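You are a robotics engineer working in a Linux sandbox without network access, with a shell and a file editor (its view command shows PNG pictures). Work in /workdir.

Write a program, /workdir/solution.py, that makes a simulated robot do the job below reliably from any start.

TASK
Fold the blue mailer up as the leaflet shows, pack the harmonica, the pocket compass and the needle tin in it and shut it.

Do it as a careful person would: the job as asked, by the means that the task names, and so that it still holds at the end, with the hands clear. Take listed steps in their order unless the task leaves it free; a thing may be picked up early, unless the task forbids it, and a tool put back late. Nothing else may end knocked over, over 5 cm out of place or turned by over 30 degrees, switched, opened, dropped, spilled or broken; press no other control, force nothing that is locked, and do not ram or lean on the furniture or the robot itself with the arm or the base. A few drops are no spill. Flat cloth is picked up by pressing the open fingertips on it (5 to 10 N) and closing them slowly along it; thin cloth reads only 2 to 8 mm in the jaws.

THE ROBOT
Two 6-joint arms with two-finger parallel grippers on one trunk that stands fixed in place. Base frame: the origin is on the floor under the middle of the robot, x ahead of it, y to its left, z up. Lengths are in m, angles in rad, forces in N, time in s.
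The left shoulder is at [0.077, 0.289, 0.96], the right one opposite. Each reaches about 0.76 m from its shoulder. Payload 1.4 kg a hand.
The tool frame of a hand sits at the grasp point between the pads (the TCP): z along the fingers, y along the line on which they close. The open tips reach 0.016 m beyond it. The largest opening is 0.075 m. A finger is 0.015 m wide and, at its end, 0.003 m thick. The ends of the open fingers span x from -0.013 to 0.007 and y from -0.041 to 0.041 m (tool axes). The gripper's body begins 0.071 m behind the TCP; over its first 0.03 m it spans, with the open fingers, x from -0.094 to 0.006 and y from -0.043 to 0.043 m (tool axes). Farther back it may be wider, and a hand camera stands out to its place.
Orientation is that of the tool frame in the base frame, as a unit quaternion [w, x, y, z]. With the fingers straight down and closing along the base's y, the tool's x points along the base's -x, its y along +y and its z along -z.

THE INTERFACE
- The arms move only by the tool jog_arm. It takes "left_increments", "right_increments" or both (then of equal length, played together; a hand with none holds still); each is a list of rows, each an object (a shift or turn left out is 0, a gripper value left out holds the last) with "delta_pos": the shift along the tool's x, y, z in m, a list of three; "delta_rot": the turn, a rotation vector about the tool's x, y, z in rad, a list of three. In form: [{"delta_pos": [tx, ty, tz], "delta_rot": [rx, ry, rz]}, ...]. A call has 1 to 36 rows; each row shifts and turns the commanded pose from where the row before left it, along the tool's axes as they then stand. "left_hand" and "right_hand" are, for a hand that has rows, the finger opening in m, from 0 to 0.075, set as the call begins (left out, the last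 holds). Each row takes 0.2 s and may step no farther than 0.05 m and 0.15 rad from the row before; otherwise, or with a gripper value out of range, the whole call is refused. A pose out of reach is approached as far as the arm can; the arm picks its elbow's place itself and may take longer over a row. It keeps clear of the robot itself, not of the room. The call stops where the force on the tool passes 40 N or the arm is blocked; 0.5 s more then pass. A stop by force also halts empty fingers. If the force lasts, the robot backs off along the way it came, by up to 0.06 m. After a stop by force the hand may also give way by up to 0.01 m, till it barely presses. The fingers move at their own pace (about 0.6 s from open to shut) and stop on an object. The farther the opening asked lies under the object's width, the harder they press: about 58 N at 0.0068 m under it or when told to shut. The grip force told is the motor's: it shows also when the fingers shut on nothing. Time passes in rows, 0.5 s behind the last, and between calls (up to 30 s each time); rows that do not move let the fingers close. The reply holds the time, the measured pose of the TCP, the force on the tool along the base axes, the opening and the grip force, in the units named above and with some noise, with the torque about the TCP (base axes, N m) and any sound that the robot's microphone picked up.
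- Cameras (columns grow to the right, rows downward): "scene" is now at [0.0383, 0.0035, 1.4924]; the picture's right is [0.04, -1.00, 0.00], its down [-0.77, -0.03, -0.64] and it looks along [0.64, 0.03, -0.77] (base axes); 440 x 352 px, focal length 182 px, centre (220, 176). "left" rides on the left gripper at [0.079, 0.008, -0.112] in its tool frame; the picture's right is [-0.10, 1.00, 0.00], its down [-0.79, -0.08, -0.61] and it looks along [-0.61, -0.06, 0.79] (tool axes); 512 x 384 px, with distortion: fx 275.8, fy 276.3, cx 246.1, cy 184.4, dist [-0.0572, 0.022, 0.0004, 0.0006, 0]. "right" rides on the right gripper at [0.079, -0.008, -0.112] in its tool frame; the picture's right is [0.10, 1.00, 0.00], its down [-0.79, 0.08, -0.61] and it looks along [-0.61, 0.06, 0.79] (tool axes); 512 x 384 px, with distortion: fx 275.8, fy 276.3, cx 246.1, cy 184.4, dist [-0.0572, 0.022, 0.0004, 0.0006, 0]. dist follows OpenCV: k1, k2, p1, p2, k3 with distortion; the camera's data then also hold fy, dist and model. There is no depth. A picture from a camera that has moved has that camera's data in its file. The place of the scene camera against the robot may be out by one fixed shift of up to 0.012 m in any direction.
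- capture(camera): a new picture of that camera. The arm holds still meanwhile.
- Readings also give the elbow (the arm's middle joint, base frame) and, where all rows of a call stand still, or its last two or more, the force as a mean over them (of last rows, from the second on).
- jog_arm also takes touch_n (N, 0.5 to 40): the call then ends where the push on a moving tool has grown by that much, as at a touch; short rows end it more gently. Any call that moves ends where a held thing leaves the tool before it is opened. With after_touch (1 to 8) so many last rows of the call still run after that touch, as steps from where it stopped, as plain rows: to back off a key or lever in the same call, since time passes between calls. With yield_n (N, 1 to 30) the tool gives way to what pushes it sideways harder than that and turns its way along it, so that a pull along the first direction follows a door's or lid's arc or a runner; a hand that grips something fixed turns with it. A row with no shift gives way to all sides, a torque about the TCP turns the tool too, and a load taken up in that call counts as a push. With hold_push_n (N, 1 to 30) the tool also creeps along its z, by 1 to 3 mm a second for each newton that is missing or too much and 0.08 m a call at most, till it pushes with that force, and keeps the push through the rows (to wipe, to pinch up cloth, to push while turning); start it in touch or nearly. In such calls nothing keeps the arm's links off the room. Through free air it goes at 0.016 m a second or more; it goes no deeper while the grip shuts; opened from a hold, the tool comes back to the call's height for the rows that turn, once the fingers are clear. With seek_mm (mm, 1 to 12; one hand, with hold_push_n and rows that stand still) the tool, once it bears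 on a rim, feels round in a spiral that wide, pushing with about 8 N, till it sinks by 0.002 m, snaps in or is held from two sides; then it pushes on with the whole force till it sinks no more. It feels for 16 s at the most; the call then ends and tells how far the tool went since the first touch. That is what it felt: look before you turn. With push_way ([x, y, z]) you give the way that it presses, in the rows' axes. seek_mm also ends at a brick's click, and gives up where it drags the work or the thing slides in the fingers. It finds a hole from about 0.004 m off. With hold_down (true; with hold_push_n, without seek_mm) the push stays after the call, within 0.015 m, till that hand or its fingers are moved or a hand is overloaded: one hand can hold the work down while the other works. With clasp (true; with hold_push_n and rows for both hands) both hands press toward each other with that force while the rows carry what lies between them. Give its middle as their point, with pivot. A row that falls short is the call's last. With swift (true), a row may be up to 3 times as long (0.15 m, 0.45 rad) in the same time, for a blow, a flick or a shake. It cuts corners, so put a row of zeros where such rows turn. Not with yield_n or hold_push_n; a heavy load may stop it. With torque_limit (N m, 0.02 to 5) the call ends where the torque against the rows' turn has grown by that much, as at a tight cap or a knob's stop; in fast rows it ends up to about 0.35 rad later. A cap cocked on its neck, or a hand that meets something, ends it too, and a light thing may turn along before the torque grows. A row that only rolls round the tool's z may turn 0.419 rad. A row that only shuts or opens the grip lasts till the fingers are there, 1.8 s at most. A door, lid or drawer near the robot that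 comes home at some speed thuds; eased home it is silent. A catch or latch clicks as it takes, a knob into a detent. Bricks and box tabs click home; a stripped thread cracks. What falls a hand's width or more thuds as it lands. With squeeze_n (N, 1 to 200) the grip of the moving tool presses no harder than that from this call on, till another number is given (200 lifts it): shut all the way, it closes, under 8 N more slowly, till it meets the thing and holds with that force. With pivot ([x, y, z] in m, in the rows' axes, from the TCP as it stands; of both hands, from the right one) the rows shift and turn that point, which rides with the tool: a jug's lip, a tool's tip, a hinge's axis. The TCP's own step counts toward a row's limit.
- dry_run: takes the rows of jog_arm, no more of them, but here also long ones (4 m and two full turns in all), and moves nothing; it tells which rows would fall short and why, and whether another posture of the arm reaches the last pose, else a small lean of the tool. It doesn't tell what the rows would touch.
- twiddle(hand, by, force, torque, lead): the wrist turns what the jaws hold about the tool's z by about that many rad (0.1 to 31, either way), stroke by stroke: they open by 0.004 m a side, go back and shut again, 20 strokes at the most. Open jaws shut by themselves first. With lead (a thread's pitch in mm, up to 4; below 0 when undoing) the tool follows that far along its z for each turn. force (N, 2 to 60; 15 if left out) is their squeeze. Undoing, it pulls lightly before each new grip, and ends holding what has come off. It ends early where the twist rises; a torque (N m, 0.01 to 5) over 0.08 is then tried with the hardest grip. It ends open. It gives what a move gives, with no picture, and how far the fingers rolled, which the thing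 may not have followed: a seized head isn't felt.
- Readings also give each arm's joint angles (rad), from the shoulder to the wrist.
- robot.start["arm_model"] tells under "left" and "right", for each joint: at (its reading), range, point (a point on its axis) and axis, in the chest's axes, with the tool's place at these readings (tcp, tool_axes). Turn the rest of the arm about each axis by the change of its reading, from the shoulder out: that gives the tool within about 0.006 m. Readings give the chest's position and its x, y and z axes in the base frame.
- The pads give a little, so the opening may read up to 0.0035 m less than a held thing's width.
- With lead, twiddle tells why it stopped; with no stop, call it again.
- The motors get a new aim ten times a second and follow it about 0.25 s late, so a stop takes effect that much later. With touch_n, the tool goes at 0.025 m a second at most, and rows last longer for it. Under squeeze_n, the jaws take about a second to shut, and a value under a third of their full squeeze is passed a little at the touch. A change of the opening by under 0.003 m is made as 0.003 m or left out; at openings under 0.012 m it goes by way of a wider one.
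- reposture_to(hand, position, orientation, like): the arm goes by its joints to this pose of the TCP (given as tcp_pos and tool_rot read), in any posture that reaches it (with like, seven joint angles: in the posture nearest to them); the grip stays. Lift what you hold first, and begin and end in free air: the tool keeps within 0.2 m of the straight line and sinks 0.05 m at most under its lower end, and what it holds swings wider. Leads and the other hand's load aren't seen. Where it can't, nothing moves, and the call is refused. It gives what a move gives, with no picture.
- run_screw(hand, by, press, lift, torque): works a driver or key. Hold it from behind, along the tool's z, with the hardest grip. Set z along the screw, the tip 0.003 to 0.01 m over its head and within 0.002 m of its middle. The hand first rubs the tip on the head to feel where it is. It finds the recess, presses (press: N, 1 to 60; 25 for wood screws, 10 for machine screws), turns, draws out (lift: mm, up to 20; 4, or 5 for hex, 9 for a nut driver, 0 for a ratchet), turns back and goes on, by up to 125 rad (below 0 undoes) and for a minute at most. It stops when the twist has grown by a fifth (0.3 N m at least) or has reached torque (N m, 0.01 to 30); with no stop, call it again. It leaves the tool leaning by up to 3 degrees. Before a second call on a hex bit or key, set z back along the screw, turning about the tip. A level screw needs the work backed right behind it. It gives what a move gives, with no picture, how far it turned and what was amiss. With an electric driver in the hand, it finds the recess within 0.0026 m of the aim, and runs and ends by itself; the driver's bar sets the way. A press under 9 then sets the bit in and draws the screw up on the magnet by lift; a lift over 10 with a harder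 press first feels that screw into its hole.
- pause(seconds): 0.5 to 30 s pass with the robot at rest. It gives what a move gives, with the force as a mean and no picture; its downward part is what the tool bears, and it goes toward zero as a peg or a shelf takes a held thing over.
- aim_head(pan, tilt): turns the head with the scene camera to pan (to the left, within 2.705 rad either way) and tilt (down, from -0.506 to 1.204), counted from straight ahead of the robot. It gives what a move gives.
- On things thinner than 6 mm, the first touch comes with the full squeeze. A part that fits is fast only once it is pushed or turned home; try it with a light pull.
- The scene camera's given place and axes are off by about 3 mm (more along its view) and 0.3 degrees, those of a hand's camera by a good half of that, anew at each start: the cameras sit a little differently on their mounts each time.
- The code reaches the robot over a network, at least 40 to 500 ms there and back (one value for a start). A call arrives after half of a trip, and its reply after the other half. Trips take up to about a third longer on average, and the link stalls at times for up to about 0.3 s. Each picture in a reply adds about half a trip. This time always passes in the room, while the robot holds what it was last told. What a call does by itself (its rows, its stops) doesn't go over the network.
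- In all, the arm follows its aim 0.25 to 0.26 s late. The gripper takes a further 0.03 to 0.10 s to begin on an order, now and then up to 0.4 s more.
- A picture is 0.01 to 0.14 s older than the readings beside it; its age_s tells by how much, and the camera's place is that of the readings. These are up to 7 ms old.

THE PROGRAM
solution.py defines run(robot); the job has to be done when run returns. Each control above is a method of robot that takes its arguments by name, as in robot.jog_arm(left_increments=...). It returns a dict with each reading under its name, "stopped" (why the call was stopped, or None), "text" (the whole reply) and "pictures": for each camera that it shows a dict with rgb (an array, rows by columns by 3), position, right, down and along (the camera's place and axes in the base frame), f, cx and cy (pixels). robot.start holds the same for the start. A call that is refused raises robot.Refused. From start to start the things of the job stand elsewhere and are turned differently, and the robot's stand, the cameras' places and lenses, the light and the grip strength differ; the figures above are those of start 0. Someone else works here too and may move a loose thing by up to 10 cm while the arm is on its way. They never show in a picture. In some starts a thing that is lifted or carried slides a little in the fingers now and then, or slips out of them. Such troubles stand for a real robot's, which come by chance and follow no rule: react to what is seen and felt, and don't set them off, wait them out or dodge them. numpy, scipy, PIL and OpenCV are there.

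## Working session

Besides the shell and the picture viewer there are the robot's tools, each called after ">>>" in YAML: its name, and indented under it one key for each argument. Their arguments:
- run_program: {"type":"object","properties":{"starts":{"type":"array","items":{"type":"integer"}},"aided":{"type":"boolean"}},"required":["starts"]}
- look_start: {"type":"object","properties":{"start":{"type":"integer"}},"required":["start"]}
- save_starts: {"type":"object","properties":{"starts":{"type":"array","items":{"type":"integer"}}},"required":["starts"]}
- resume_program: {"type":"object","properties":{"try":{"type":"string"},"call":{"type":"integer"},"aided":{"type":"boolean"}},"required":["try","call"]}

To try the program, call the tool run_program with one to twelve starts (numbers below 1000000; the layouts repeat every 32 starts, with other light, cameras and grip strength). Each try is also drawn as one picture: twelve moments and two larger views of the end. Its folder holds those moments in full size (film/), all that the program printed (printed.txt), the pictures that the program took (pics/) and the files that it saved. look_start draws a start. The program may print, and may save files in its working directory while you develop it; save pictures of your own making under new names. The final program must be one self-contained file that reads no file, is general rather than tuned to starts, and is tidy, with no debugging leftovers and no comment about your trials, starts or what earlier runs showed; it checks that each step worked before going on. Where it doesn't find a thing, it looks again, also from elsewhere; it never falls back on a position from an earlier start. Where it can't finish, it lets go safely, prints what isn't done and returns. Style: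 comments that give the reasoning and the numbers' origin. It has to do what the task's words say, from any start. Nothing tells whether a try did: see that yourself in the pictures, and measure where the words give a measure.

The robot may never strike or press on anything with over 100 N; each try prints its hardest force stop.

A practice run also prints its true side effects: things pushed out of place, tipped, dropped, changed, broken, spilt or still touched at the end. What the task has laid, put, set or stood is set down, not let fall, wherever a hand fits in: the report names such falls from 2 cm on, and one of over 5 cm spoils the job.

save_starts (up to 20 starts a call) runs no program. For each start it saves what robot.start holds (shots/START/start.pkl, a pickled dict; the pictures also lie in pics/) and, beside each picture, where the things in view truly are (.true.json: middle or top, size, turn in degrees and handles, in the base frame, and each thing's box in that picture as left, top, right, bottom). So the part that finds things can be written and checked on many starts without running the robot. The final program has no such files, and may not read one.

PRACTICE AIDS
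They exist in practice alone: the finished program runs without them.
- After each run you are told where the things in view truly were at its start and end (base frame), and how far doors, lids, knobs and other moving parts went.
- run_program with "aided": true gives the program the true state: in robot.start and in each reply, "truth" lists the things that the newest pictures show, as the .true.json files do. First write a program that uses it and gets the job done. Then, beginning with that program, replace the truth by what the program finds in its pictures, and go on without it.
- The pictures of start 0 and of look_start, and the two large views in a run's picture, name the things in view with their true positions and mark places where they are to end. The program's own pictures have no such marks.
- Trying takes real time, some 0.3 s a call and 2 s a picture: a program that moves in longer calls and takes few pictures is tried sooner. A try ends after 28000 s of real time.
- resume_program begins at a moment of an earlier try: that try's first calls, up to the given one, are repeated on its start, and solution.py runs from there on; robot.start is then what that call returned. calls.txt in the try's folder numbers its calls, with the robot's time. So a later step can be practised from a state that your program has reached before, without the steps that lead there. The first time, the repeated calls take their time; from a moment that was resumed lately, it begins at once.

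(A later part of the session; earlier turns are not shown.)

```bash
cd /workdir; cat dev/a_base.py dev/b_arm.py
```

```text
import copy
import functools
import re

import numpy as np
import cv2
from scipy.ndimage import map_coordinates
from scipy.spatial import cKDTree
from scipy.spatial.transform import Rotation

MM = 0.001
DEG = np.pi / 180
UP = np.array([0.0, 0.0, 1.0])
DOWN = np.diag([-1.0, 1.0, -1.0])   # fingers down, the hand's camera toward the robot
TABLE = 0.74


class Trouble(Exception):
    """A step has failed in a way that the program can't mend."""


def turn(axis, angle):
    """Rotation matrix about a unit axis (Rodrigues)."""
    x, y, z = axis
    k = np.array([[0, -z, y], [z, 0, -x], [-y, x, 0]])
    return np.eye(3) + np.sin(angle) * k + (1 - np.cos(angle)) * k @ k


def rot_x(deg):
    return turn((1, 0, 0), deg * DEG)


def rot_y(deg):
    return turn((0, 1, 0), deg * DEG)


def rot_z(deg):
    return turn((0, 0, 1), deg * DEG)


def rot_of(vec):
    angle = np.linalg.norm(vec)
    return turn(vec / angle, angle) if angle > 1e-12 else np.eye(3)


def vec_of(rot):
    if np.trace(rot) > 2.9999:
        return np.array([rot[2, 1] - rot[1, 2], rot[0, 2] - rot[2, 0], rot[1, 0] - rot[0, 1]]) / 2
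    return cv2.Rodrigues(np.ascontiguousarray(rot))[0].ravel()


def rot_of_quat(q):
    return Rotation.from_quat([q[1], q[2], q[3], q[0]]).as_matrix()


def unit(v):
    v = np.asarray(v, float)
    return v / np.linalg.norm(v, axis=-1, keepdims=True)


def six(v):
    return np.r_[v, np.zeros(6 - len(v))]


def wrap(deg):
    return (deg + 180) % 360 - 180


def cross(a, b):
    return a[..., [1, 2, 0]] * b[..., [2, 0, 1]] - a[..., [2, 0, 1]] * b[..., [1, 2, 0]]


class Chain:
    """Kinematics of one arm from robot.start['arm_model']."""
    MOVING = [0, 1, 3, 4, 5, 6]   # the third of the seven listed joints has no range

    def __init__(self, start, hand):
        model = start['arm_model'][hand]
        chest = np.array(start['chest position'])
        self.at = np.array(model['at'])[self.MOVING]
        self.low, self.high = np.array(model['range'])[self.MOVING].T
        self.point = np.array(model['point'])[self.MOVING] + chest
        self.axis = unit(np.array(model['axis'])[self.MOVING])
        self.tcp = np.array(model['tcp']) + chest
        self.rot = Rotation.from_matrix(np.array(model['tool_axes']).T).as_matrix()

    def corrected(self, error):
        """The same arm with its joints' zeros off by error[:6], its foot shifted by error[6:9] and tilted by the rest."""
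        twin, tilt, foot = copy.copy(self), rot_of(error[9:]), self.point[0]
        twin.at = self.at - error[:6]
        twin.point, twin.tcp = ((p - foot) @ tilt.T + foot + error[6:9] for p in (self.point, self.tcp))
        twin.axis, twin.rot = self.axis @ tilt.T, tilt @ self.rot
        return twin

    def links(self, q):
        rot, shift, points, axes = np.eye(3), np.zeros(3), [], []
        for point, axis, angle in zip(self.point, self.axis, q - self.at):
            points.append(rot @ point + shift)
            axes.append(rot @ axis)
            step = turn(axis, angle)
            shift = shift + rot @ (point - step @ point)
            rot = rot @ step
        return rot @ self.tcp + shift, rot @ self.rot, np.array(points), np.array(axes)

    def pose(self, q):
        return self.links(q)[:2]

    def jacobian(self, q, tip=np.zeros(3)):
        """How a point of the tool shifts, and the tool turns, with each joint."""
        pos, rot, points, axes = self.links(q)
        return np.vstack([cross(axes, pos + rot @ tip - points).T, axes.T])

    def solve(self, pos, rot, q, margin=0.0, rounds=30):
        """Joint angles for a pose, from q on, and the miss in m (a turn counts 0.2 m a rad)."""
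        for _ in range(rounds):
            p, r, points, axes = self.links(q)
            miss = np.r_[pos - p, 0.2 * vec_of(rot @ r.T)]
            if np.linalg.norm(miss) < 5e-5:
                break
            jac = np.vstack([cross(axes, p - points).T, 0.2 * axes.T])
            step = np.linalg.solve(jac.T @ jac + 5e-5 * np.eye(6), jac.T @ miss)
            step *= min(1.0, 0.5 / np.abs(step).max())
            q = np.clip(q + step, self.low + margin, self.high - margin)
        return q, np.linalg.norm(miss)

    def posture(self, pos, rot, margin=0.0):
        """As solve, but from scratch: elbow up, the arm turned toward where the wrist has to be."""
        wrist = pos + rot @ np.array([-0.044, 0.0, -0.166]) - self.point[0]
        q = np.array([np.arctan2(wrist[1], wrist[0]) * self.axis[0, 2], 0.6, 1.7, 0.7, np.pi / 2, 0.0])
        _, r, _, axes = self.links(q)
        spin = vec_of(rot @ r.T)
        q[5] = np.clip(spin @ axes[5], self.low[5], self.high[5])
        return self.solve(pos, rot, q, margin)


@functools.lru_cache(64)
def hand_balls(opening, side):
    """The hand as balls (x, y, z, radius in m, tool axes): fingers, slide, motors, camera on its rod."""
    balls = []
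    for y in (-1, 1):
        for x, z, r in ((1, 11, 3), (-2, 2, 5), (-12, -6, 4), (-2, -12, 7), (-24, -17, 6), (-4, -28, 9), (-20, -32, 9),
                        (-38, -33, 8), (-5, -48, 11), (-28, -50, 11), (-50, -50, 11), (-70, -54, 11), (-85, -58, 10)):
            balls.append((x, y * (opening / MM / 2 + r * 0.9), z, r))
        balls.append((-4, y * (opening / MM / 2 + 19), -59, 9))
        balls += [(x, 32 * y, -76, 15) for x in (-16, -44, -72)]
    balls += [(-12, 0, -76, 16), (-76, 0, -76, 16)] + [(-44, 0, z, 32) for z in (-95, -125, -155, -185)]
    balls += [(x, 6 * side, -122, 8) for x in (0, 20, 40, 60)] + [(89, 9 * side, -125, 23)]
    return np.array(balls) * MM


def room_between(a, b):
    return (np.linalg.norm(a[:, None, :3] - b[None, :, :3], axis=2) - a[:, None, 3] - b[None, :, 3]).min()


class Arm:
    """One arm: what it reads, what it was told, and how both differ from where it truly is."""
    STIFFNESS = np.array([80.0, 80.0, 80.0, 10.0, 10.0, 10.0])      # N m / rad
    FRICTION = np.array([0.25, 1.25, 0.7, 0.6, 0.6, 0.55]) * DEG
    load = np.zeros((0, 4))   # what the hand carries, as balls
    PLAY = np.array([0.13, 0.05, 0.0, 0.02, 0.05, 0.08]) * DEG

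    def __init__(self, start, hand):
        self.hand = hand
        self.side = 1 if hand == 'left' else -1
        self.nominal = Chain(start, hand)
        self.correct(np.zeros(12))
        self.q_told = np.array(start[hand + '_joint angles'])[Chain.MOVING]
        self.read(start)
        self.band = np.array([-self.FRICTION, self.FRICTION])
        self.opening = self.gap
        self.anchor()
        self.relax()

    def correct(self, error):
        self.error, self.chain = error, self.nominal.corrected(error)

    def angles(self, pos, rot, near):
        """The links' angles from a pose as read: each trails its motor by the gear's play."""
        q = self.nominal.solve(pos, rot, near, rounds=4)[0]
        return q - self.PLAY * np.tanh((self.q_told - q) / (0.1 * DEG))

    def read(self, reply):
        q = np.array(reply[self.hand + '_joint angles'])[Chain.MOVING]
        self.read_pos = np.array(reply[self.hand + '_tcp_pos'])
        self.read_rot = rot_of_quat(reply[self.hand + '_tool_rot'])
        self.q = self.angles(self.read_pos, self.read_rot, q)
        self.gap = reply[self.hand + '_finger_gap']
        self.force = np.array(reply[self.hand + '_ft_force'])
        self.grip = reply[self.hand + '_gripper_force']

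    def anchor(self):
        """At the start and after a stop, the commanded pose is the measured one."""
        self.told = self.read_pos.copy(), self.read_rot.copy()
        self.q_told = self.q.copy()

    def relax(self):
        """Aim at where the arm is, and push no more."""
        self.q_aim = self.q.copy()
        self.lead = np.zeros(6)
        self.push = np.zeros(6)
        self.tip = np.zeros(3)

    def pose(self, q=None, tip=np.zeros(3)):
        pos, rot = self.chain.pose(self.q if q is None else q)
        return pos + rot @ tip, rot

    def lag(self):
        """Shift and turn that would take the working point from where it is to where it is aimed."""
        (pos, rot), (aim_pos, aim_rot) = self.pose(tip=self.tip), self.pose(self.q_aim, self.tip)
        return np.r_[aim_pos - pos, vec_of(aim_rot @ rot.T)]

    def lacking(self, *ways):
        """The further push along these ways (unit shifts or turns) that would make up the lag along them."""
        ways = np.array([np.r_[way, np.zeros(6 - len(way))] for way in ways])
        jac = ways @ self.chain.jacobian(self.q, self.tip)
        return np.linalg.solve(jac / self.STIFFNESS @ jac.T, ways @ self.lag())

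    def balls(self, q=None, opening=None):
        """The hand, wrist and forearm as balls in the base frame."""
        pos, rot, points, _ = self.chain.links(self.q_aim if q is None else q)
        hand = np.vstack([hand_balls(self.opening if opening is None else opening, self.side), self.load])
        hand[:, :3] = hand[:, :3] @ rot.T + pos
        links = [np.r_[points[4], 0.036], np.r_[points[3], 0.042]]
        links += [np.r_[points[3] + s * (points[2] - points[3]), 0.045] for s in (0.25, 0.5)]
        return np.vstack([hand, links])

    def posture(self, pos, rot, tip=np.zeros(3), near=None):
        """Joint readings that put a point of the tool at a true pose."""
        tcp = pos - rot @ tip
        q, miss = self.chain.posture(tcp, rot) if near is None else self.chain.solve(tcp, rot, near)
        if miss > 2 * MM:
            raise Trouble('the %s hand cannot reach %s (%.0f mm)' % (self.hand, np.round(pos, 3), miss / MM))
        return q

    def reaches(self, pos, rot, tip=(0, 0, 0)):
        """The posture for a pose in a list, or an empty list where it is out of reach or within 3 degrees of a limit."""
        q, miss = self.chain.posture(pos - rot @ np.array(tip) * MM, rot, margin=3 * DEG)
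        return [q] if miss < MM else []

    def between(self, postures):
        """Postures from one to the next, a row apart (well under a row's 0.05 m and 0.15 rad)."""
        path = []
        for a, b in zip(postures, postures[1:]):
            speeds = np.array([self.chain.jacobian(a + s * (b - a)) @ (b - a) for s in (0, 0.5, 1)])
            rows = max(np.linalg.norm(speeds[:, :3], axis=1).max() / 0.03, np.linalg.norm(speeds[:, 3:], axis=1).max() / 0.11)
            path += list(np.linspace(a, b, int(rows) + 2)[1:])
        return path

    def learn(self, before):
        """A joint that has just slid in free air rests at the edge of its friction: note how far that lags."""
        moved, lag = self.q - before, self.wanted() - self.q
        for j in np.nonzero(np.abs(moved) > 0.12 * DEG)[0]:
            self.band[int(moved[j] > 0), j] = lag[j]
        half = np.clip((self.band[1] - self.band[0]) / 2, 0.5 * self.FRICTION, 2 * self.FRICTION)
        self.band = self.band.mean(0) + np.array([-half, half])

    def wanted(self):
        torque = self.chain.jacobian(self.q_aim, self.tip).T @ self.push
        return np.clip(self.q_aim + self.lead + torque / self.STIFFNESS, self.chain.low + 0.01, self.chain.high - 0.01)

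    def row(self):
        self.q_told = self.wanted()
        pos, rot = self.nominal.pose(self.q_told)
        old_pos, old_rot = self.told
        shift, spin = old_rot.T @ (pos - old_pos), vec_of(old_rot.T @ rot)
        part = min(1.0, 0.049 / max(np.linalg.norm(shift), 1e-9), 0.148 / max(np.linalg.norm(spin), 1e-9))
        shift, spin = shift * part, spin * part
        self.told = old_pos + old_rot @ shift, old_rot @ rot_of(spin)
        return {'delta_pos': shift.tolist(), 'delta_rot': spin.tolist()}

    def step(self, q, push, tip):
        self.lead = np.clip(self.lead + 6 * (q - self.q_aim), *self.band)
        self.q_aim, self.push, self.tip = q, push, tip
        return self.row()


class Way:
    """A path for a point of the tool (mm, tool axes), with the push (N, N m) that it is to exert on the way."""

    def __init__(self, arm, tip=(0, 0, 0), speed=0.03):
        self.arm, self.speed = arm, speed
        self.tip = np.array(tip) * MM
        self.q, self.push = arm.q_aim, arm.push
        self.pos, self.rot = arm.pose(self.q, self.tip)
        self.steps = []

    def to(self, pos=None, rot=None, push=None, speed=None, rows=1):
        pos = self.pos if pos is None else np.asarray(pos, float)
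        rot = self.rot if rot is None else rot
        push = self.push if push is None else np.r_[push, np.zeros(6 - len(push))]
        speed = speed or self.speed
        spin = vec_of(self.rot.T @ rot)
        n = int(np.ceil(max(rows, np.linalg.norm(pos - self.pos) / speed, np.linalg.norm(spin) / min(0.11, 10 * speed))))
        for s in np.arange(1, n + 1) / n:
            self.q = self.arm.posture(self.pos + s * (pos - self.pos), self.rot @ rot_of(s * spin), self.tip, self.q)
            self.steps.append((self.q, self.push + s * (push - self.push), self.tip))
        self.pos, self.rot, self.push = pos, rot, push
        return self

    def stay(self, rows):
        self.steps += [(self.q, self.push, self.tip)] * rows
        return self

    def by(self, shift, **more):
        return self.to(self.pos + shift, **more)

    def swing(self, pos, rot):
        return self.through([self.arm.posture(pos, rot, self.tip)])

    def through(self, postures):
        """Through free air by the joints, which can't run into a joint's limit on the way."""
        self.push = np.zeros(6)
        self.steps += [(q, self.push, self.tip) for q in self.arm.between([self.q, *postures])]
        self.q = postures[-1]
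        self.pos, self.rot = self.arm.pose(self.q, self.tip)
        return self


class Body:
    def __init__(self, robot):
        self.robot = robot
        self.left, self.right = self.arms = Arm(robot.start, 'left'), Arm(robot.start, 'right')
        self.heard = ''

    def other(self, arm):
        return self.right if arm is self.left else self.left

    def send(self, rows, openings=None, **options):
        args = {arm.hand + '_increments': r for arm, r in rows.items()}
        for arm, opening in (openings or {}).items():
            args[arm.hand + '_hand'] = arm.opening = float(opening)
        reply = self.reply = self.robot.jog_arm(**args, **options)
        for arm in self.arms:
            arm.read(reply)
        self.heard += ' '.join(re.findall(r'heard: .*', reply['text']))
        for line in reply['text'].split('\n'):
            if not line.startswith(('t:', 'left_', 'right_', 'chest', 'head', 'left joints', 'right joints', 'stops so far')):
                print('   >>', reply['t'], line)
        for arm in rows:
            off = np.linalg.norm(arm.told[0] - arm.read_pos) / MM, np.linalg.norm(vec_of(arm.told[1].T @ arm.read_rot)) / DEG
            if off[0] > 150 or off[1] > 22:
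                print('   .. %s ahead %.0f mm %.0f deg' % (arm.hand, *off), np.round((arm.q_told - arm.q) / DEG))
        if 'out of reach' in reply['text']:
            raise Trouble('a row fell short')
        if reply['stopped']:
            for arm in self.arms:
                arm.anchor()
        return reply['stopped']

    def follow(self, *ways, openings=None, **options):
        """Play the ways together. One stop may be a mere jolt in the force reading: both arms then take up their
        aims again. A second one means that something is in the way."""
        count, first, jolts = max(len(way.steps) for way in ways), 0, 0
        while first < count:
            rows, least = {way.arm: [] for way in ways}, 1.0
            for i in range(first, min(first + 36, count)):
                for way in ways:
                    rows[way.arm].append(way.arm.step(*way.steps[min(i, len(way.steps) - 1)]))
                least = min(least, room_between(self.left.balls(), self.right.balls()))
            if least < 0.015:
                print('   !! hands near: %.0f mm' % (least / MM))
            if least < 0:
                raise Trouble('the hands would meet')
            stopped = self.send(rows, openings, **options)
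            if not stopped:
                first, openings = first + 36, None
                continue
            jolts += 0.3 if 'held thing' in stopped else 1   # card that shifts between the jaws is told as lost
            if jolts > 1:
                for arm in self.arms:
                    arm.relax()
                raise Trouble(stopped)
            row = re.search(r'row (\d+)', stopped)
            first = min(count - 1, first + max(0, int(row.group(1)) - 2 if row else 0))
            for way in ways:
                way.arm.q_aim, way.arm.push, way.arm.tip = way.steps[min(first, len(way.steps) - 1)]
            self.send({arm: [arm.row() for _ in range(5)] for arm in self.arms})

    def rest(self, *arms, rows=1, opening=None, **options):
        ways = [Way(arm, arm.tip / MM).stay(rows) for arm in arms]
        self.follow(*ways, openings=None if opening is None else dict.fromkeys(arms, opening), **options)

    def settle(self, *arms, within=1.0 * MM, rounds=4):
        """In free air: nudge each joint across its friction until the hand is where it was aimed."""
        self.rest(*arms)
        for _ in range(rounds):
            before = {}
            for arm in arms:
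                lag = arm.lag()
                if np.linalg.norm(lag[:3]) < within and np.linalg.norm(lag[3:]) < 1.2 * DEG:
                    continue
                miss, behind = arm.q_aim - arm.q, arm.wanted() - arm.q
                lever = np.linalg.norm(arm.chain.jacobian(arm.q, arm.tip)[:3], axis=0) + 0.03
                for j in np.nonzero(np.abs(miss) * lever > 0.4 * within)[0]:
                    way = int(miss[j] > 0)
                    if (behind[j] - arm.band[way, j]) * miss[j] > 0:
                        arm.band[way, j] = behind[j]
                    arm.lead[j] = arm.band[way, j]
                before[arm] = arm.q
            if not before:
                break
            self.rest(*before, rows=2)
            for arm, q in before.items():
                arm.learn(q)
```

```bash
cd /workdir; cat dev/c_box.py dev/d_see.py
```

```text
CARD = 3.0   # mm; the creases lie in the middle of this thickness


class Panel:
    """A piece of the blank as it lies flat (mm): its crease, the way from there outward, and its outline.

    The outline starts and ends on the crease. u runs from the front wall to the lid, v to the left, w up."""

    def __init__(self, name, parent, outward, outline):
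        self.name, self.parent = name, parent
        self.outline = np.c_[np.array(outline, float), np.zeros(len(outline))]
        self.outward = np.array([*outward, 0.0])
        self.axis = cross(self.outward, UP)
        self.hinge = (self.outline[0] + self.outline[-1]) / 2 + UP * CARD / 2
        corners = self.outline[:, :2].astype(np.float32)
        grid = np.mgrid[-120:280:6, -222:222:6].reshape(2, -1).T.astype(float)
        grid = grid[((grid > corners.min(0)) & (grid < corners.max(0))).all(1)]
        points = [p for p in grid if cv2.pointPolygonTest(corners, tuple(p), False) > 0]
        for a, b in zip(corners, np.roll(corners, 1, axis=0)):
            points += list(np.linspace(a, b, int(np.linalg.norm(b - a) / 5) + 2))
        self.cloud = np.c_[points, np.full(len(points), CARD / 2)]
        rim = np.linspace(self.outline, np.roll(self.outline, -1, axis=0), 3, endpoint=False).reshape(-1, 3)
        self.slab = np.vstack([rim, rim + UP * CARD])


def blank_panels():
    def both_halves(half, mirror):
        return half + [(u * mirror[0], v * mirror[1]) for u, v in half[::-1]]

    def across_v(half):
        return both_halves(half, (1, -1))

    def across_u(half, side):
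        return both_halves([(u, v * side) for u, v in half], (-1, 1))

    panels = [
        Panel('floor', None, (1, 0), across_v([(-51.5, 88.3), (51.5, 88.3)])),
        Panel('front wall', 'floor', (-1, 0), across_v([(-51.5, 85), (-114.3, 85), (-114.3, 11), (-105, 5)])),
        Panel('back wall', 'floor', (1, 0), across_v([(51.5, 85), (114.4, 85)])),
        Panel('lid', 'back wall', (1, 0), across_v([(114.4, 77), (214.1, 77)])),
        Panel('tuck flap', 'lid', (1, 0),
              across_v([(214.1, 72.4), (250.9, 72.4), (259.8, 69.9), (266.8, 63.9), (271.2, 54.5)]))]
    ear = [(54.5, 85), (54.5, 129), (57.5, 132.4), (96.7, 132.5), (111, 107.7), (112.5, 85)]
    wing = [(116.5, 77), (117, 85), (124.7, 98.6), (135.3, 111.5), (148.6, 123.2), (160.7, 131.3), (189, 130.8), (207.9, 77)]
    for hand, side in (('left', 1), ('right', -1)):
        out = (0, side)
        panels += [
            Panel(hand + ' front ear', 'front wall', out, [(-u, v * side) for u, v in ear]),
            Panel(hand + ' back ear', 'back wall', out, [(u, v * side) for u, v in ear]),
            Panel(hand + ' outer wall', 'floor', out, across_u([(52.7, 88.3), (52.7, 151.3)], side)),
            Panel(hand + ' wall top', hand + ' outer wall', out, across_u([(48.8, 151.3), (48.8, 158.1)], side)),
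            Panel(hand + ' inner wall', hand + ' wall top', out, across_u([(48.8, 158.1), (45.7, 219.6)], side)),
            Panel(hand + ' lid wing', 'lid', out, [(u, v * side) for u, v in wing])]
    return {panel.name: panel for panel in panels}


PANELS = blank_panels()
CREASES = list(PANELS)[1:]


def carries(crease, name):
    """Whether a panel moves when this crease folds."""
    return name is not None and (name == crease or carries(crease, PANELS[name].parent))


class Mailer:
    """Where the mailer's floor lies (m, degrees) and how far each crease is folded (degrees)."""

    def __init__(self, x, y, yaw, folds=None):
        self.x, self.y, self.yaw = x, y, yaw
        self.folds = {**dict.fromkeys(CREASES, 0.0), **(folds or {})}
        self.frames = {'floor': (rot_z(yaw), np.array([x, y, TABLE]))}

    @classmethod
    def of(cls, state):
        return cls(*state[:3], dict(zip(CREASES, state[3:])))

    def state(self):
        return np.array([self.x, self.y, self.yaw, *self.folds.values()])

    def folded(self, folds):
        return Mailer(self.x, self.y, self.yaw, {**self.folds, **folds})

    def moved(self, x, y, yaw):
        return Mailer(x, y, yaw, self.folds)

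    def sweep(self, creases, *keys, step):
        """The mailer as these creases go from each set of angles to the next, at most a step apart."""
        keys = np.array(keys, float)
        angles = [np.linspace(a, b, int(np.ceil(np.abs(b - a).max() / step)) + 1)[1:] for a, b in zip(keys, keys[1:])]
        return [self.folded(dict(zip(creases, row))) for row in np.vstack(angles)]

    def frame(self, name='floor'):
        """Turn and shift that take a panel from the flat drawing (in m) to the base frame."""
        if name not in self.frames:
            panel = PANELS[name]
            rot, shift = self.frame(panel.parent)
            fold = turn(panel.axis, self.folds[name] * DEG)
            self.frames[name] = rot @ fold, shift + rot @ (panel.hinge - fold @ panel.hinge) * MM
        return self.frames[name]

    def point(self, flat, name='floor'):
        rot, shift = self.frame(name)
        return np.asarray(flat, float) * MM @ rot.T + shift

    def way(self, flat, name='floor'):
        return np.asarray(flat, float) @ self.frame(name)[0].T

    def local(self, point, name='floor'):
        rot, shift = self.frame(name)
        return (point - shift) @ rot / MM

    def cloud(self):
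        return np.vstack([self.point(panel.cloud, name) for name, panel in PANELS.items()])


class Camera:
    """A camera, and by what shift and turn (its own axes) it sits otherwise than it is told to."""

    def __init__(self, start, name, arm=None):
        self.name, self.arm = name, arm
        self.error = np.zeros(6)
        self.doubt = np.array([1.5 * MM] * 3 + [0.2 * DEG] * 3 if arm else [8 * MM] * 3 + [0.4 * DEG] * 3)
        if arm:
            pos, rot = View.told_pose(start['pictures'][name])
            self.mount = arm.read_rot.T @ (pos - arm.read_pos), arm.read_rot.T @ rot


def blueness_of(rgb):
    """About +0.3 on the card, -0.3 on the wood and 0 on what is grey, in light or shade."""
    red, _, blue = np.moveaxis(rgb.astype(np.float32), 2, 0)
    return (blue - red) / (blue + red + 20)


def hand_hulls(opening):
    """The hand as its own camera sees it: the corners (m, tool axes) of each finger and of the body."""
    finger = np.array([(8, -1, 17), (8, 4, 17), (-6, -1, 17), (-6, 4, 17), (7, 18, -36), (6, 29, -54), (6, 29, -70),
                       (8, -1, -70), (-94, -1, -52), (-94, 27, -52), (-50, 12, -24)]) + (0, opening / MM / 2, 0)
    body = np.array([(x, y, z) for x in (4, -50) for y in (-48, 48) for z in (-66, -130)])
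    return finger * MM, finger * (MM, -MM, MM), body * MM


class View:
    """A picture with its camera's pose, and the pixels that the robot itself covers in it."""

    def __init__(self, camera, picture, arms):
        self.camera = camera
        self.rgb = np.asarray(picture['rgb'])
        self.size = np.array(self.rgb.shape[1::-1])
        self.focal = np.array([picture['f'], picture.get('fy', picture['f'])])
        self.centre = np.array([picture['cx'], picture['cy']])
        self.dist = picture.get('dist', np.zeros(5))
        self.told = self.told_pose(picture)
        if camera.arm:
            rot = self.told[1] @ camera.mount[1].T
            self.q = camera.arm.angles(self.told[0] - rot @ camera.mount[0], rot, camera.arm.q)
        self.slack = np.zeros(6)   # play in the joints, different in each picture
        self.marks = None
        self.place()
        self.hidden = np.zeros(self.size[::-1], np.uint8)
        for arm in arms:
            pos, rot = arm.pose()
            for hull in hand_hulls(arm.gap):
                if arm is camera.arm or ((hull @ rot.T + pos - self.pos) @ self.rot[:, 2]).min() > 0.02:
                    self.paint(self.hidden, self.project(hull @ rot.T + pos))
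            for *centre, radius in [] if arm is camera.arm else arm.balls(arm.q):
                depth = (centre - self.pos) @ self.rot[:, 2]
                if depth > radius + 0.01:
                    pixel = np.clip(self.project(np.array(centre)), -3e3, 3e3).astype(int).tolist()
                    cv2.circle(self.hidden, pixel, int(self.focal[0] * (radius + 0.004) / depth), 1, -1)

    def blueness(self):
        return blueness_of(self.rgb) * (1 - self.hidden)

    def cardness(self):
        return np.clip((self.blueness - 0.03) / 0.1, -1, 1) * (1 - self.hidden)

    @staticmethod
    def told_pose(picture):
        axes = np.array([picture['right'], picture['down'], picture['along']]).T
        return np.array(picture['position']), Rotation.from_matrix(axes).as_matrix()

    def place(self):
        pos, rot = self.told
        if self.camera.arm:
            pos, rot = self.camera.arm.pose(self.q, self.camera.mount[0])
            rot = rot @ self.camera.mount[1]
        error = self.camera.error + self.slack
        self.pos, self.rot = pos + rot @ error[:3], rot @ rot_of(error[3:])

    def project(self, points):
        """Pixels of points in the base frame; those behind the lens or far outside land far outside."""
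        local = (points - self.pos) @ self.rot
        depth = np.maximum(local[..., 2], 0.005)
        x, y = local[..., 0] / depth, local[..., 1] / depth
        k1, k2, p1, p2, _ = self.dist
        r2 = np.minimum(x * x + y * y, 2.0)
        gain = 1 + k1 * r2 + k2 * r2 * r2
        xy = np.clip(x * y, -1, 1)
        bent = np.stack([x * gain + 2 * p1 * xy + p2 * (r2 + 2 * np.minimum(x * x, 2)),
                         y * gain + 2 * p2 * xy + p1 * (r2 + 2 * np.minimum(y * y, 2))], -1)
        return bent * self.focal + self.centre

    def from_above(self, image, middle, half, step, height, outside=0, steep=False):
        """The image laid onto a level plane: rows run along x and columns along y, around a middle."""
        spans = (at + np.arange(-round(h / step), round(h / step) + 1) * step for at, h in zip(middle, np.broadcast_to(half, 2)))
        x, y = np.meshgrid(*spans, indexing='ij')
        pixels = self.project(np.stack([x, y, np.full_like(x, height)], -1)).astype(np.float32)
        if steep:   # seen flatter than 26 degrees, things are drawn out to twice their height and more
            pixels[np.hypot(x - self.pos[0], y - self.pos[1]) > 2 * (self.pos[2] - height)] = -9
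        return cv2.remap(image, pixels[..., 0], pixels[..., 1], cv2.INTER_LINEAR, borderValue=outside)

    @staticmethod
    def paint(mask, pixels):
        cv2.fillConvexPoly(mask, cv2.convexHull(np.round(np.clip(pixels, -3e3, 3e3) * 8).astype(np.int32)), 1, shift=3)

    def shadow(self, mailer):
        """The pixels that the mailer would cover."""
        mask = np.zeros(self.size[::-1], np.uint8)
        slabs = [mailer.point(panel.slab, name) for name, panel in PANELS.items()]
        for pixels in np.split(self.project(np.vstack(slabs)), np.cumsum([len(slab) for slab in slabs[:-1]])):
            self.paint(mask, pixels)
        return mask

    def misfit(self, mailer):
        """Of the pixels that the mailer would cover, how many show wood, and how many there are."""
        covered = (self.shadow(mailer) > 0) & (self.hidden == 0)
        return np.array([(self.blueness[covered] < -0.1).sum(), covered.sum()])


def rim_points():
    """Points every 4 mm along the edges of all panels: panel, place, way along the edge, way outward."""
    rows = []
    for index, panel in enumerate(PANELS.values()):
        for a, b in zip(panel.outline, np.roll(panel.outline, -1, axis=0)):
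            length, along = np.linalg.norm(b - a), unit(b - a)
            outward = cross(along, UP)
            outward *= np.sign(outward @ (a - panel.outline.mean(0)))
            if length > 9:
                rows += [np.r_[index, a + s * along, along, outward] for s in np.linspace(3, length - 3, int(length / 4))]
    rows = np.array(rows)
    return rows[:, 0].astype(int), rows[:, 1:4], rows[:, 4:7], rows[:, 7:]


RIM_PANEL, RIM_PLACE, RIM_ALONG, RIM_OUTWARD = rim_points()
RIM_MOVED = np.array([[carries(crease, name) for crease in CREASES] for name in PANELS])[RIM_PANEL]


def rim_frames(mailer):
    rots, shifts = (np.array(part)[RIM_PANEL] for part in zip(*(mailer.frame(name) for name in PANELS)))
    return rots, shifts


def mark_edges(view, mailer, reach):
    """Find, within reach (px) of where the model puts it, each bit of the outline that stands out against wood."""
    rots, shifts = rim_frames(mailer)
    place, along, outward = (np.einsum('nij,nj->ni', rots, part) for part in (RIM_PLACE * MM, RIM_ALONG, RIM_OUTWARD))
    sight, face = view.pos - place - shifts, rots[:, :, 2]
    # Of the card's two faces, the outline belongs to the far one where the cut edge is seen, else to the near one.
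    upper = ((sight * face).sum(1) > 0) != ((sight * outward).sum(1) > 0)
    flat = RIM_PLACE + UP * np.where(upper, CARD - 0.2, 0.2)[:, None]
    points = np.einsum('nij,nj->ni', rots, flat * MM) + shifts
    pixels = view.project(points)
    normals = unit(view.project(points + along * MM) - pixels + 1e-9)[:, ::-1] * [1, -1]
    beyond = view.project(points + (outward + face * np.where(upper, 1, -1)[:, None]) * MM) - pixels
    normals *= np.sign((normals * beyond).sum(1))[:, None]

    def sample(image, offsets, order):
        at = pixels[:, None] + offsets[None, :, None] * normals[:, None]
        return map_coordinates(image, [at[..., 1], at[..., 0]], order=order, cval=0)

    free = (sample(view.shadow(mailer), np.array([2.0, 4.5]), 0) == 0).all(1) & ((points - view.pos) @ view.rot[:, 2] > 0.03)
    free &= (np.abs(pixels - view.size / 2) < view.size / 2 - 4).all(1)
    offsets = np.arange(-reach - 3, reach + 3.1, 0.5)
    blue = sample(view.blueness, offsets, 1)
    drop = np.where((blue[:, :-12] > 0.1) & (blue[:, 12:] < -0.08), blue[:, 4:-8] - blue[:, 8:-4], 0)
    best = (drop * np.exp(-0.5 * (offsets[6:-6] / reach) ** 2)).argmax(1)
    weight = np.where(np.abs(np.arange(drop.shape[1]) - best[:, None]) <= 3, np.maximum(drop, 0), 0)
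    found = pixels + normals * ((weight @ offsets[6:-6]) / (weight.sum(1) + 1e-9))[:, None]
    seen = np.nonzero(free & (drop.max(1) > 0.12))[0]
    view.marks = seen, flat[seen], found[seen], normals[seen]


def fit(mailer, views, doubts, prior, spread, slack=1.0, calibrate=False, rounds=3):
    """The mailer, moved and folded until its outline lies on the views' marks (robust Gauss-Newton).

    doubts: how far x, y, yaw and each crease may be from the prior. spread: the miss (px) at which a mark counts half.
    slack: a factor on the play allowed to each picture's pose. With calibrate, the joints' zeros and the cameras'
    mounts are fitted too."""
    cameras = list(dict.fromkeys(view.camera for view in views)) if calibrate else []
    for _ in range(rounds):
        away, sigma = [mailer.state() - prior.state()], [doubts]
        for camera in cameras:
            away += [camera.error, camera.arm.error if camera.arm else np.zeros(12)]
            sigma += [camera.doubt, np.r_[[2 * DEG] * 6, 8 * MM, 8 * MM, 4 * MM, [0.6 * DEG] * 3]]
        away += [view.slack for view in views]
        sigma += [np.array([0.6 * MM] * 3 + [0.15 * DEG] * 3) * slack] * len(views)
        away, sigma = np.concatenate(away), np.concatenate(sigma) + 1e-9
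        normal, pull = np.eye(len(away)), -away / sigma
        rots, shifts = rim_frames(mailer)
        axes = np.array([UP] + [mailer.way(PANELS[name].axis, name) for name in CREASES])
        pivots = np.array([mailer.point((0, 0, 0))] + [mailer.point(PANELS[name].hinge, name) for name in CREASES])
        for index, view in enumerate(views):
            seen, flat, found, normals = view.marks
            points = np.einsum('nij,nj->ni', rots[seen], flat * MM) + shifts[seen]
            pixels = view.project(points)
            miss = ((found - pixels) * normals).sum(1)
            slope = np.stack([((view.project(points + 1e-5 * e) - pixels) * normals).sum(1) / 1e-5 for e in np.eye(3)], 1)

            def turning(axes, pivots):
                return cross(points, slope) @ axes.T - slope @ cross(axes, pivots).T

            jac = np.zeros((len(seen), len(away)))
            jac[:, :2] = slope[:, :2]
            jac[:, 2:len(doubts)] = turning(axes, pivots) * DEG
            jac[:, 3:len(doubts)] *= RIM_MOVED[seen]
            by_camera = -np.c_[slope @ view.rot, turning(view.rot.T, np.tile(view.pos, (3, 1)))]
            first = len(doubts) + 18 * len(cameras) + 6 * index
            jac[:, first:first + 6] = by_camera
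            if calibrate:
                first, arm = len(doubts) + 18 * cameras.index(view.camera), view.camera.arm
                jac[:, first:first + 6] = by_camera
                if arm:
                    _, _, joints, joint_axes = arm.chain.links(view.q)
                    jac[:, first + 6:first + 18] = -np.c_[turning(joint_axes, joints), slope, turning(np.eye(3), joints[[0] * 3])]
            # Neighbouring marks share their errors, so each counts as if it were good to 1 px only.
            weight = 1 / (1 + (miss / spread) ** 2)
            jac *= sigma
            normal += jac.T @ (jac * weight[:, None])
            pull += jac.T @ (weight * miss)
            view.miss = miss
        step = np.linalg.solve(normal, pull) * sigma
        mailer = Mailer.of(mailer.state() + step[:len(doubts)])
        rest = iter(step[len(doubts):].reshape(-1, 6))
        for camera in cameras:
            camera.error, error = camera.error + next(rest), np.r_[next(rest), next(rest)]
            if camera.arm:
                camera.arm.correct(camera.arm.error + error)
        for view in views:
            view.slack = view.slack + next(rest)
            view.place()
    return mailer


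def scan(prior, views, doubts):
    """The rough match that fit needs to start from: try each doubtful number in turn, in ever finer steps, for the
    mailer that covers the most card and the least wood. A shift by one doubt has to gain 150 px."""
    def score(state):
        mailer = Mailer.of(state)
        gain = sum(cv2.sumElems(view.cardness * view.shadow(mailer))[0] * (1 if view.camera.arm else 4) for view in views)
        return gain - 150 * (((state - prior.state()) / doubts) ** 2).sum()

    state = prior.state()
    widths = doubts / np.r_[3 * MM, 3 * MM, 1.2, [3.0] * len(CREASES)]
    best = score(state)
    for step, count in ((0.5, 4), (0.33, 2), (0.17, 2), (0.08, 2)):
        for index in np.argsort(-widths):
            if widths[index] * step < 0.3:
                break
            around = state
            for k in (*range(-count, 0), *range(1, count + 1)):
                trial = around + k * step * doubts * (np.arange(len(doubts)) == index)
                gain = score(trial)
                if gain > best:
                    best, state = gain, trial
    return Mailer.of(state)


def refine(mailer, views, doubts, prior, reaches=(8, 5, 3), slack=1.0):
    for reach in reaches:
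        for view in views:
            mark_edges(view, mailer, reach if view.camera.arm else max(2, reach // 2))
        mailer = fit(mailer, views, doubts, prior, reach / 4, slack)
    return mailer


def doubts_of(shift=0.0, yaw=0.0, creases=None):
    return np.array([shift, shift, yaw] + [(creases or {}).get(name, 0.0) for name in CREASES]) + 1e-9


def search_flat(view, middle, half, yaws):
    """The flat blank's best match in a view laid onto the table, and the share of it that is seen blue there."""
    step, size = 5 * MM, 56
    blue = view.from_above(np.clip(view.blueness / 0.2, -1, 1), middle, half + size * step, step, TABLE + 2 * MM)
    best = None
    for yaw in yaws:
        shape = np.zeros((2 * size + 1,) * 2, np.uint8)
        for panel in PANELS.values():
            corners = (panel.outline * MM @ rot_z(yaw).T)[:, 1::-1] / step + size
            cv2.fillPoly(shape, [np.round(corners * 8).astype(np.int32)], 1, shift=3)
        pattern = 2 * shape.astype(np.float32) - cv2.dilate(shape, np.ones((7, 7), np.uint8))
        _, score, _, (column, row) = cv2.minMaxLoc(cv2.matchTemplate(blue, pattern, cv2.TM_CCORR))
        if best is None or score > best[0]:
            share = (blue[row:row + len(shape), column:column + len(shape)][shape > 0] > 0.5).mean()
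            centre = np.array(middle) + (np.array([row, column]) - (len(blue) - len(shape)) / 2) * step
            best = score, Mailer(*centre, yaw), share
    return best[1:]


def align(view, mailer):
    """Mark the flat blank's outline in a view whose camera may be centimetres and degrees from where it is read."""
    seen, _ = search_flat(view, (mailer.x, mailer.y), 0.08, mailer.yaw + np.arange(-12, 13, 2))
    spin = rot_z(mailer.yaw - seen.yaw)
    pos = mailer.point((0, 0, 0)) + spin @ (view.pos - seen.point((0, 0, 0)))
    view.slack = np.r_[view.rot.T @ (pos - view.pos), vec_of(view.rot.T @ spin @ view.rot)]
    view.place()
    refine(mailer, [view], doubts_of(), mailer, (14, 9, 5, 3), slack=30)
    view.slack = np.zeros(6)
    view.place()


def calibrate(prior, views):
    mailer = prior
    for spread in (30, 8, 2):
        mailer = fit(mailer, views, doubts_of(0.02, 3), prior, spread, calibrate=True, rounds=2)
    for view in views:
        mark_edges(view, mailer, 3)
    return fit(mailer, views, doubts_of(0.02, 3), prior, 0.6, calibrate=True)


def tie_fingertips(views):
    """Shift the arm's tool to where its own camera sees the two open fingertips.

    The fingers are the only thing that is grey in all the views, so the views' median shows them alone."""
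    view, camera, arm = views[0], views[0].camera, views[0].camera.arm
    grey = cv2.resize(np.median([np.abs(blueness_of(v.rgb)) for v in views], axis=0), None, fx=4, fy=4, interpolation=cv2.INTER_CUBIC)
    view.slack = np.zeros(6)
    view.place()
    pos, rot = arm.pose(view.q)
    corners = pos + np.array([(6, -39, 14), (6, 39, 14)]) * MM @ rot.T
    found = []
    for column, row in np.round(4 * view.project(corners)).astype(int):
        patch = grey[row - 48:row + 64, column - 48:column + 48]
        _, parts = cv2.connectedComponents((patch < np.percentile(patch, (3, 70)).mean()).astype(np.uint8))
        rows, columns = np.nonzero(parts == np.bincount(parts[-1], parts[-1] > 0).argmax())
        apex = np.array([columns[rows < rows.min() + 8].mean() + column - 48, rows.min() + row - 48])
        found.append((apex - 1.5) / 4)
    slope = np.stack([(view.project(corners + MM * way) - view.project(corners)).ravel() for way in rot.T], 1)
    shift = np.linalg.lstsq(slope, (np.array(found) - view.project(corners)).ravel(), rcond=None)[0]
    if np.linalg.norm(shift) < 8:
        arm.chain.tcp = arm.chain.tcp + arm.chain.rot @ shift * MM
        camera.error[:3] -= camera.mount[1].T @ shift * MM
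```

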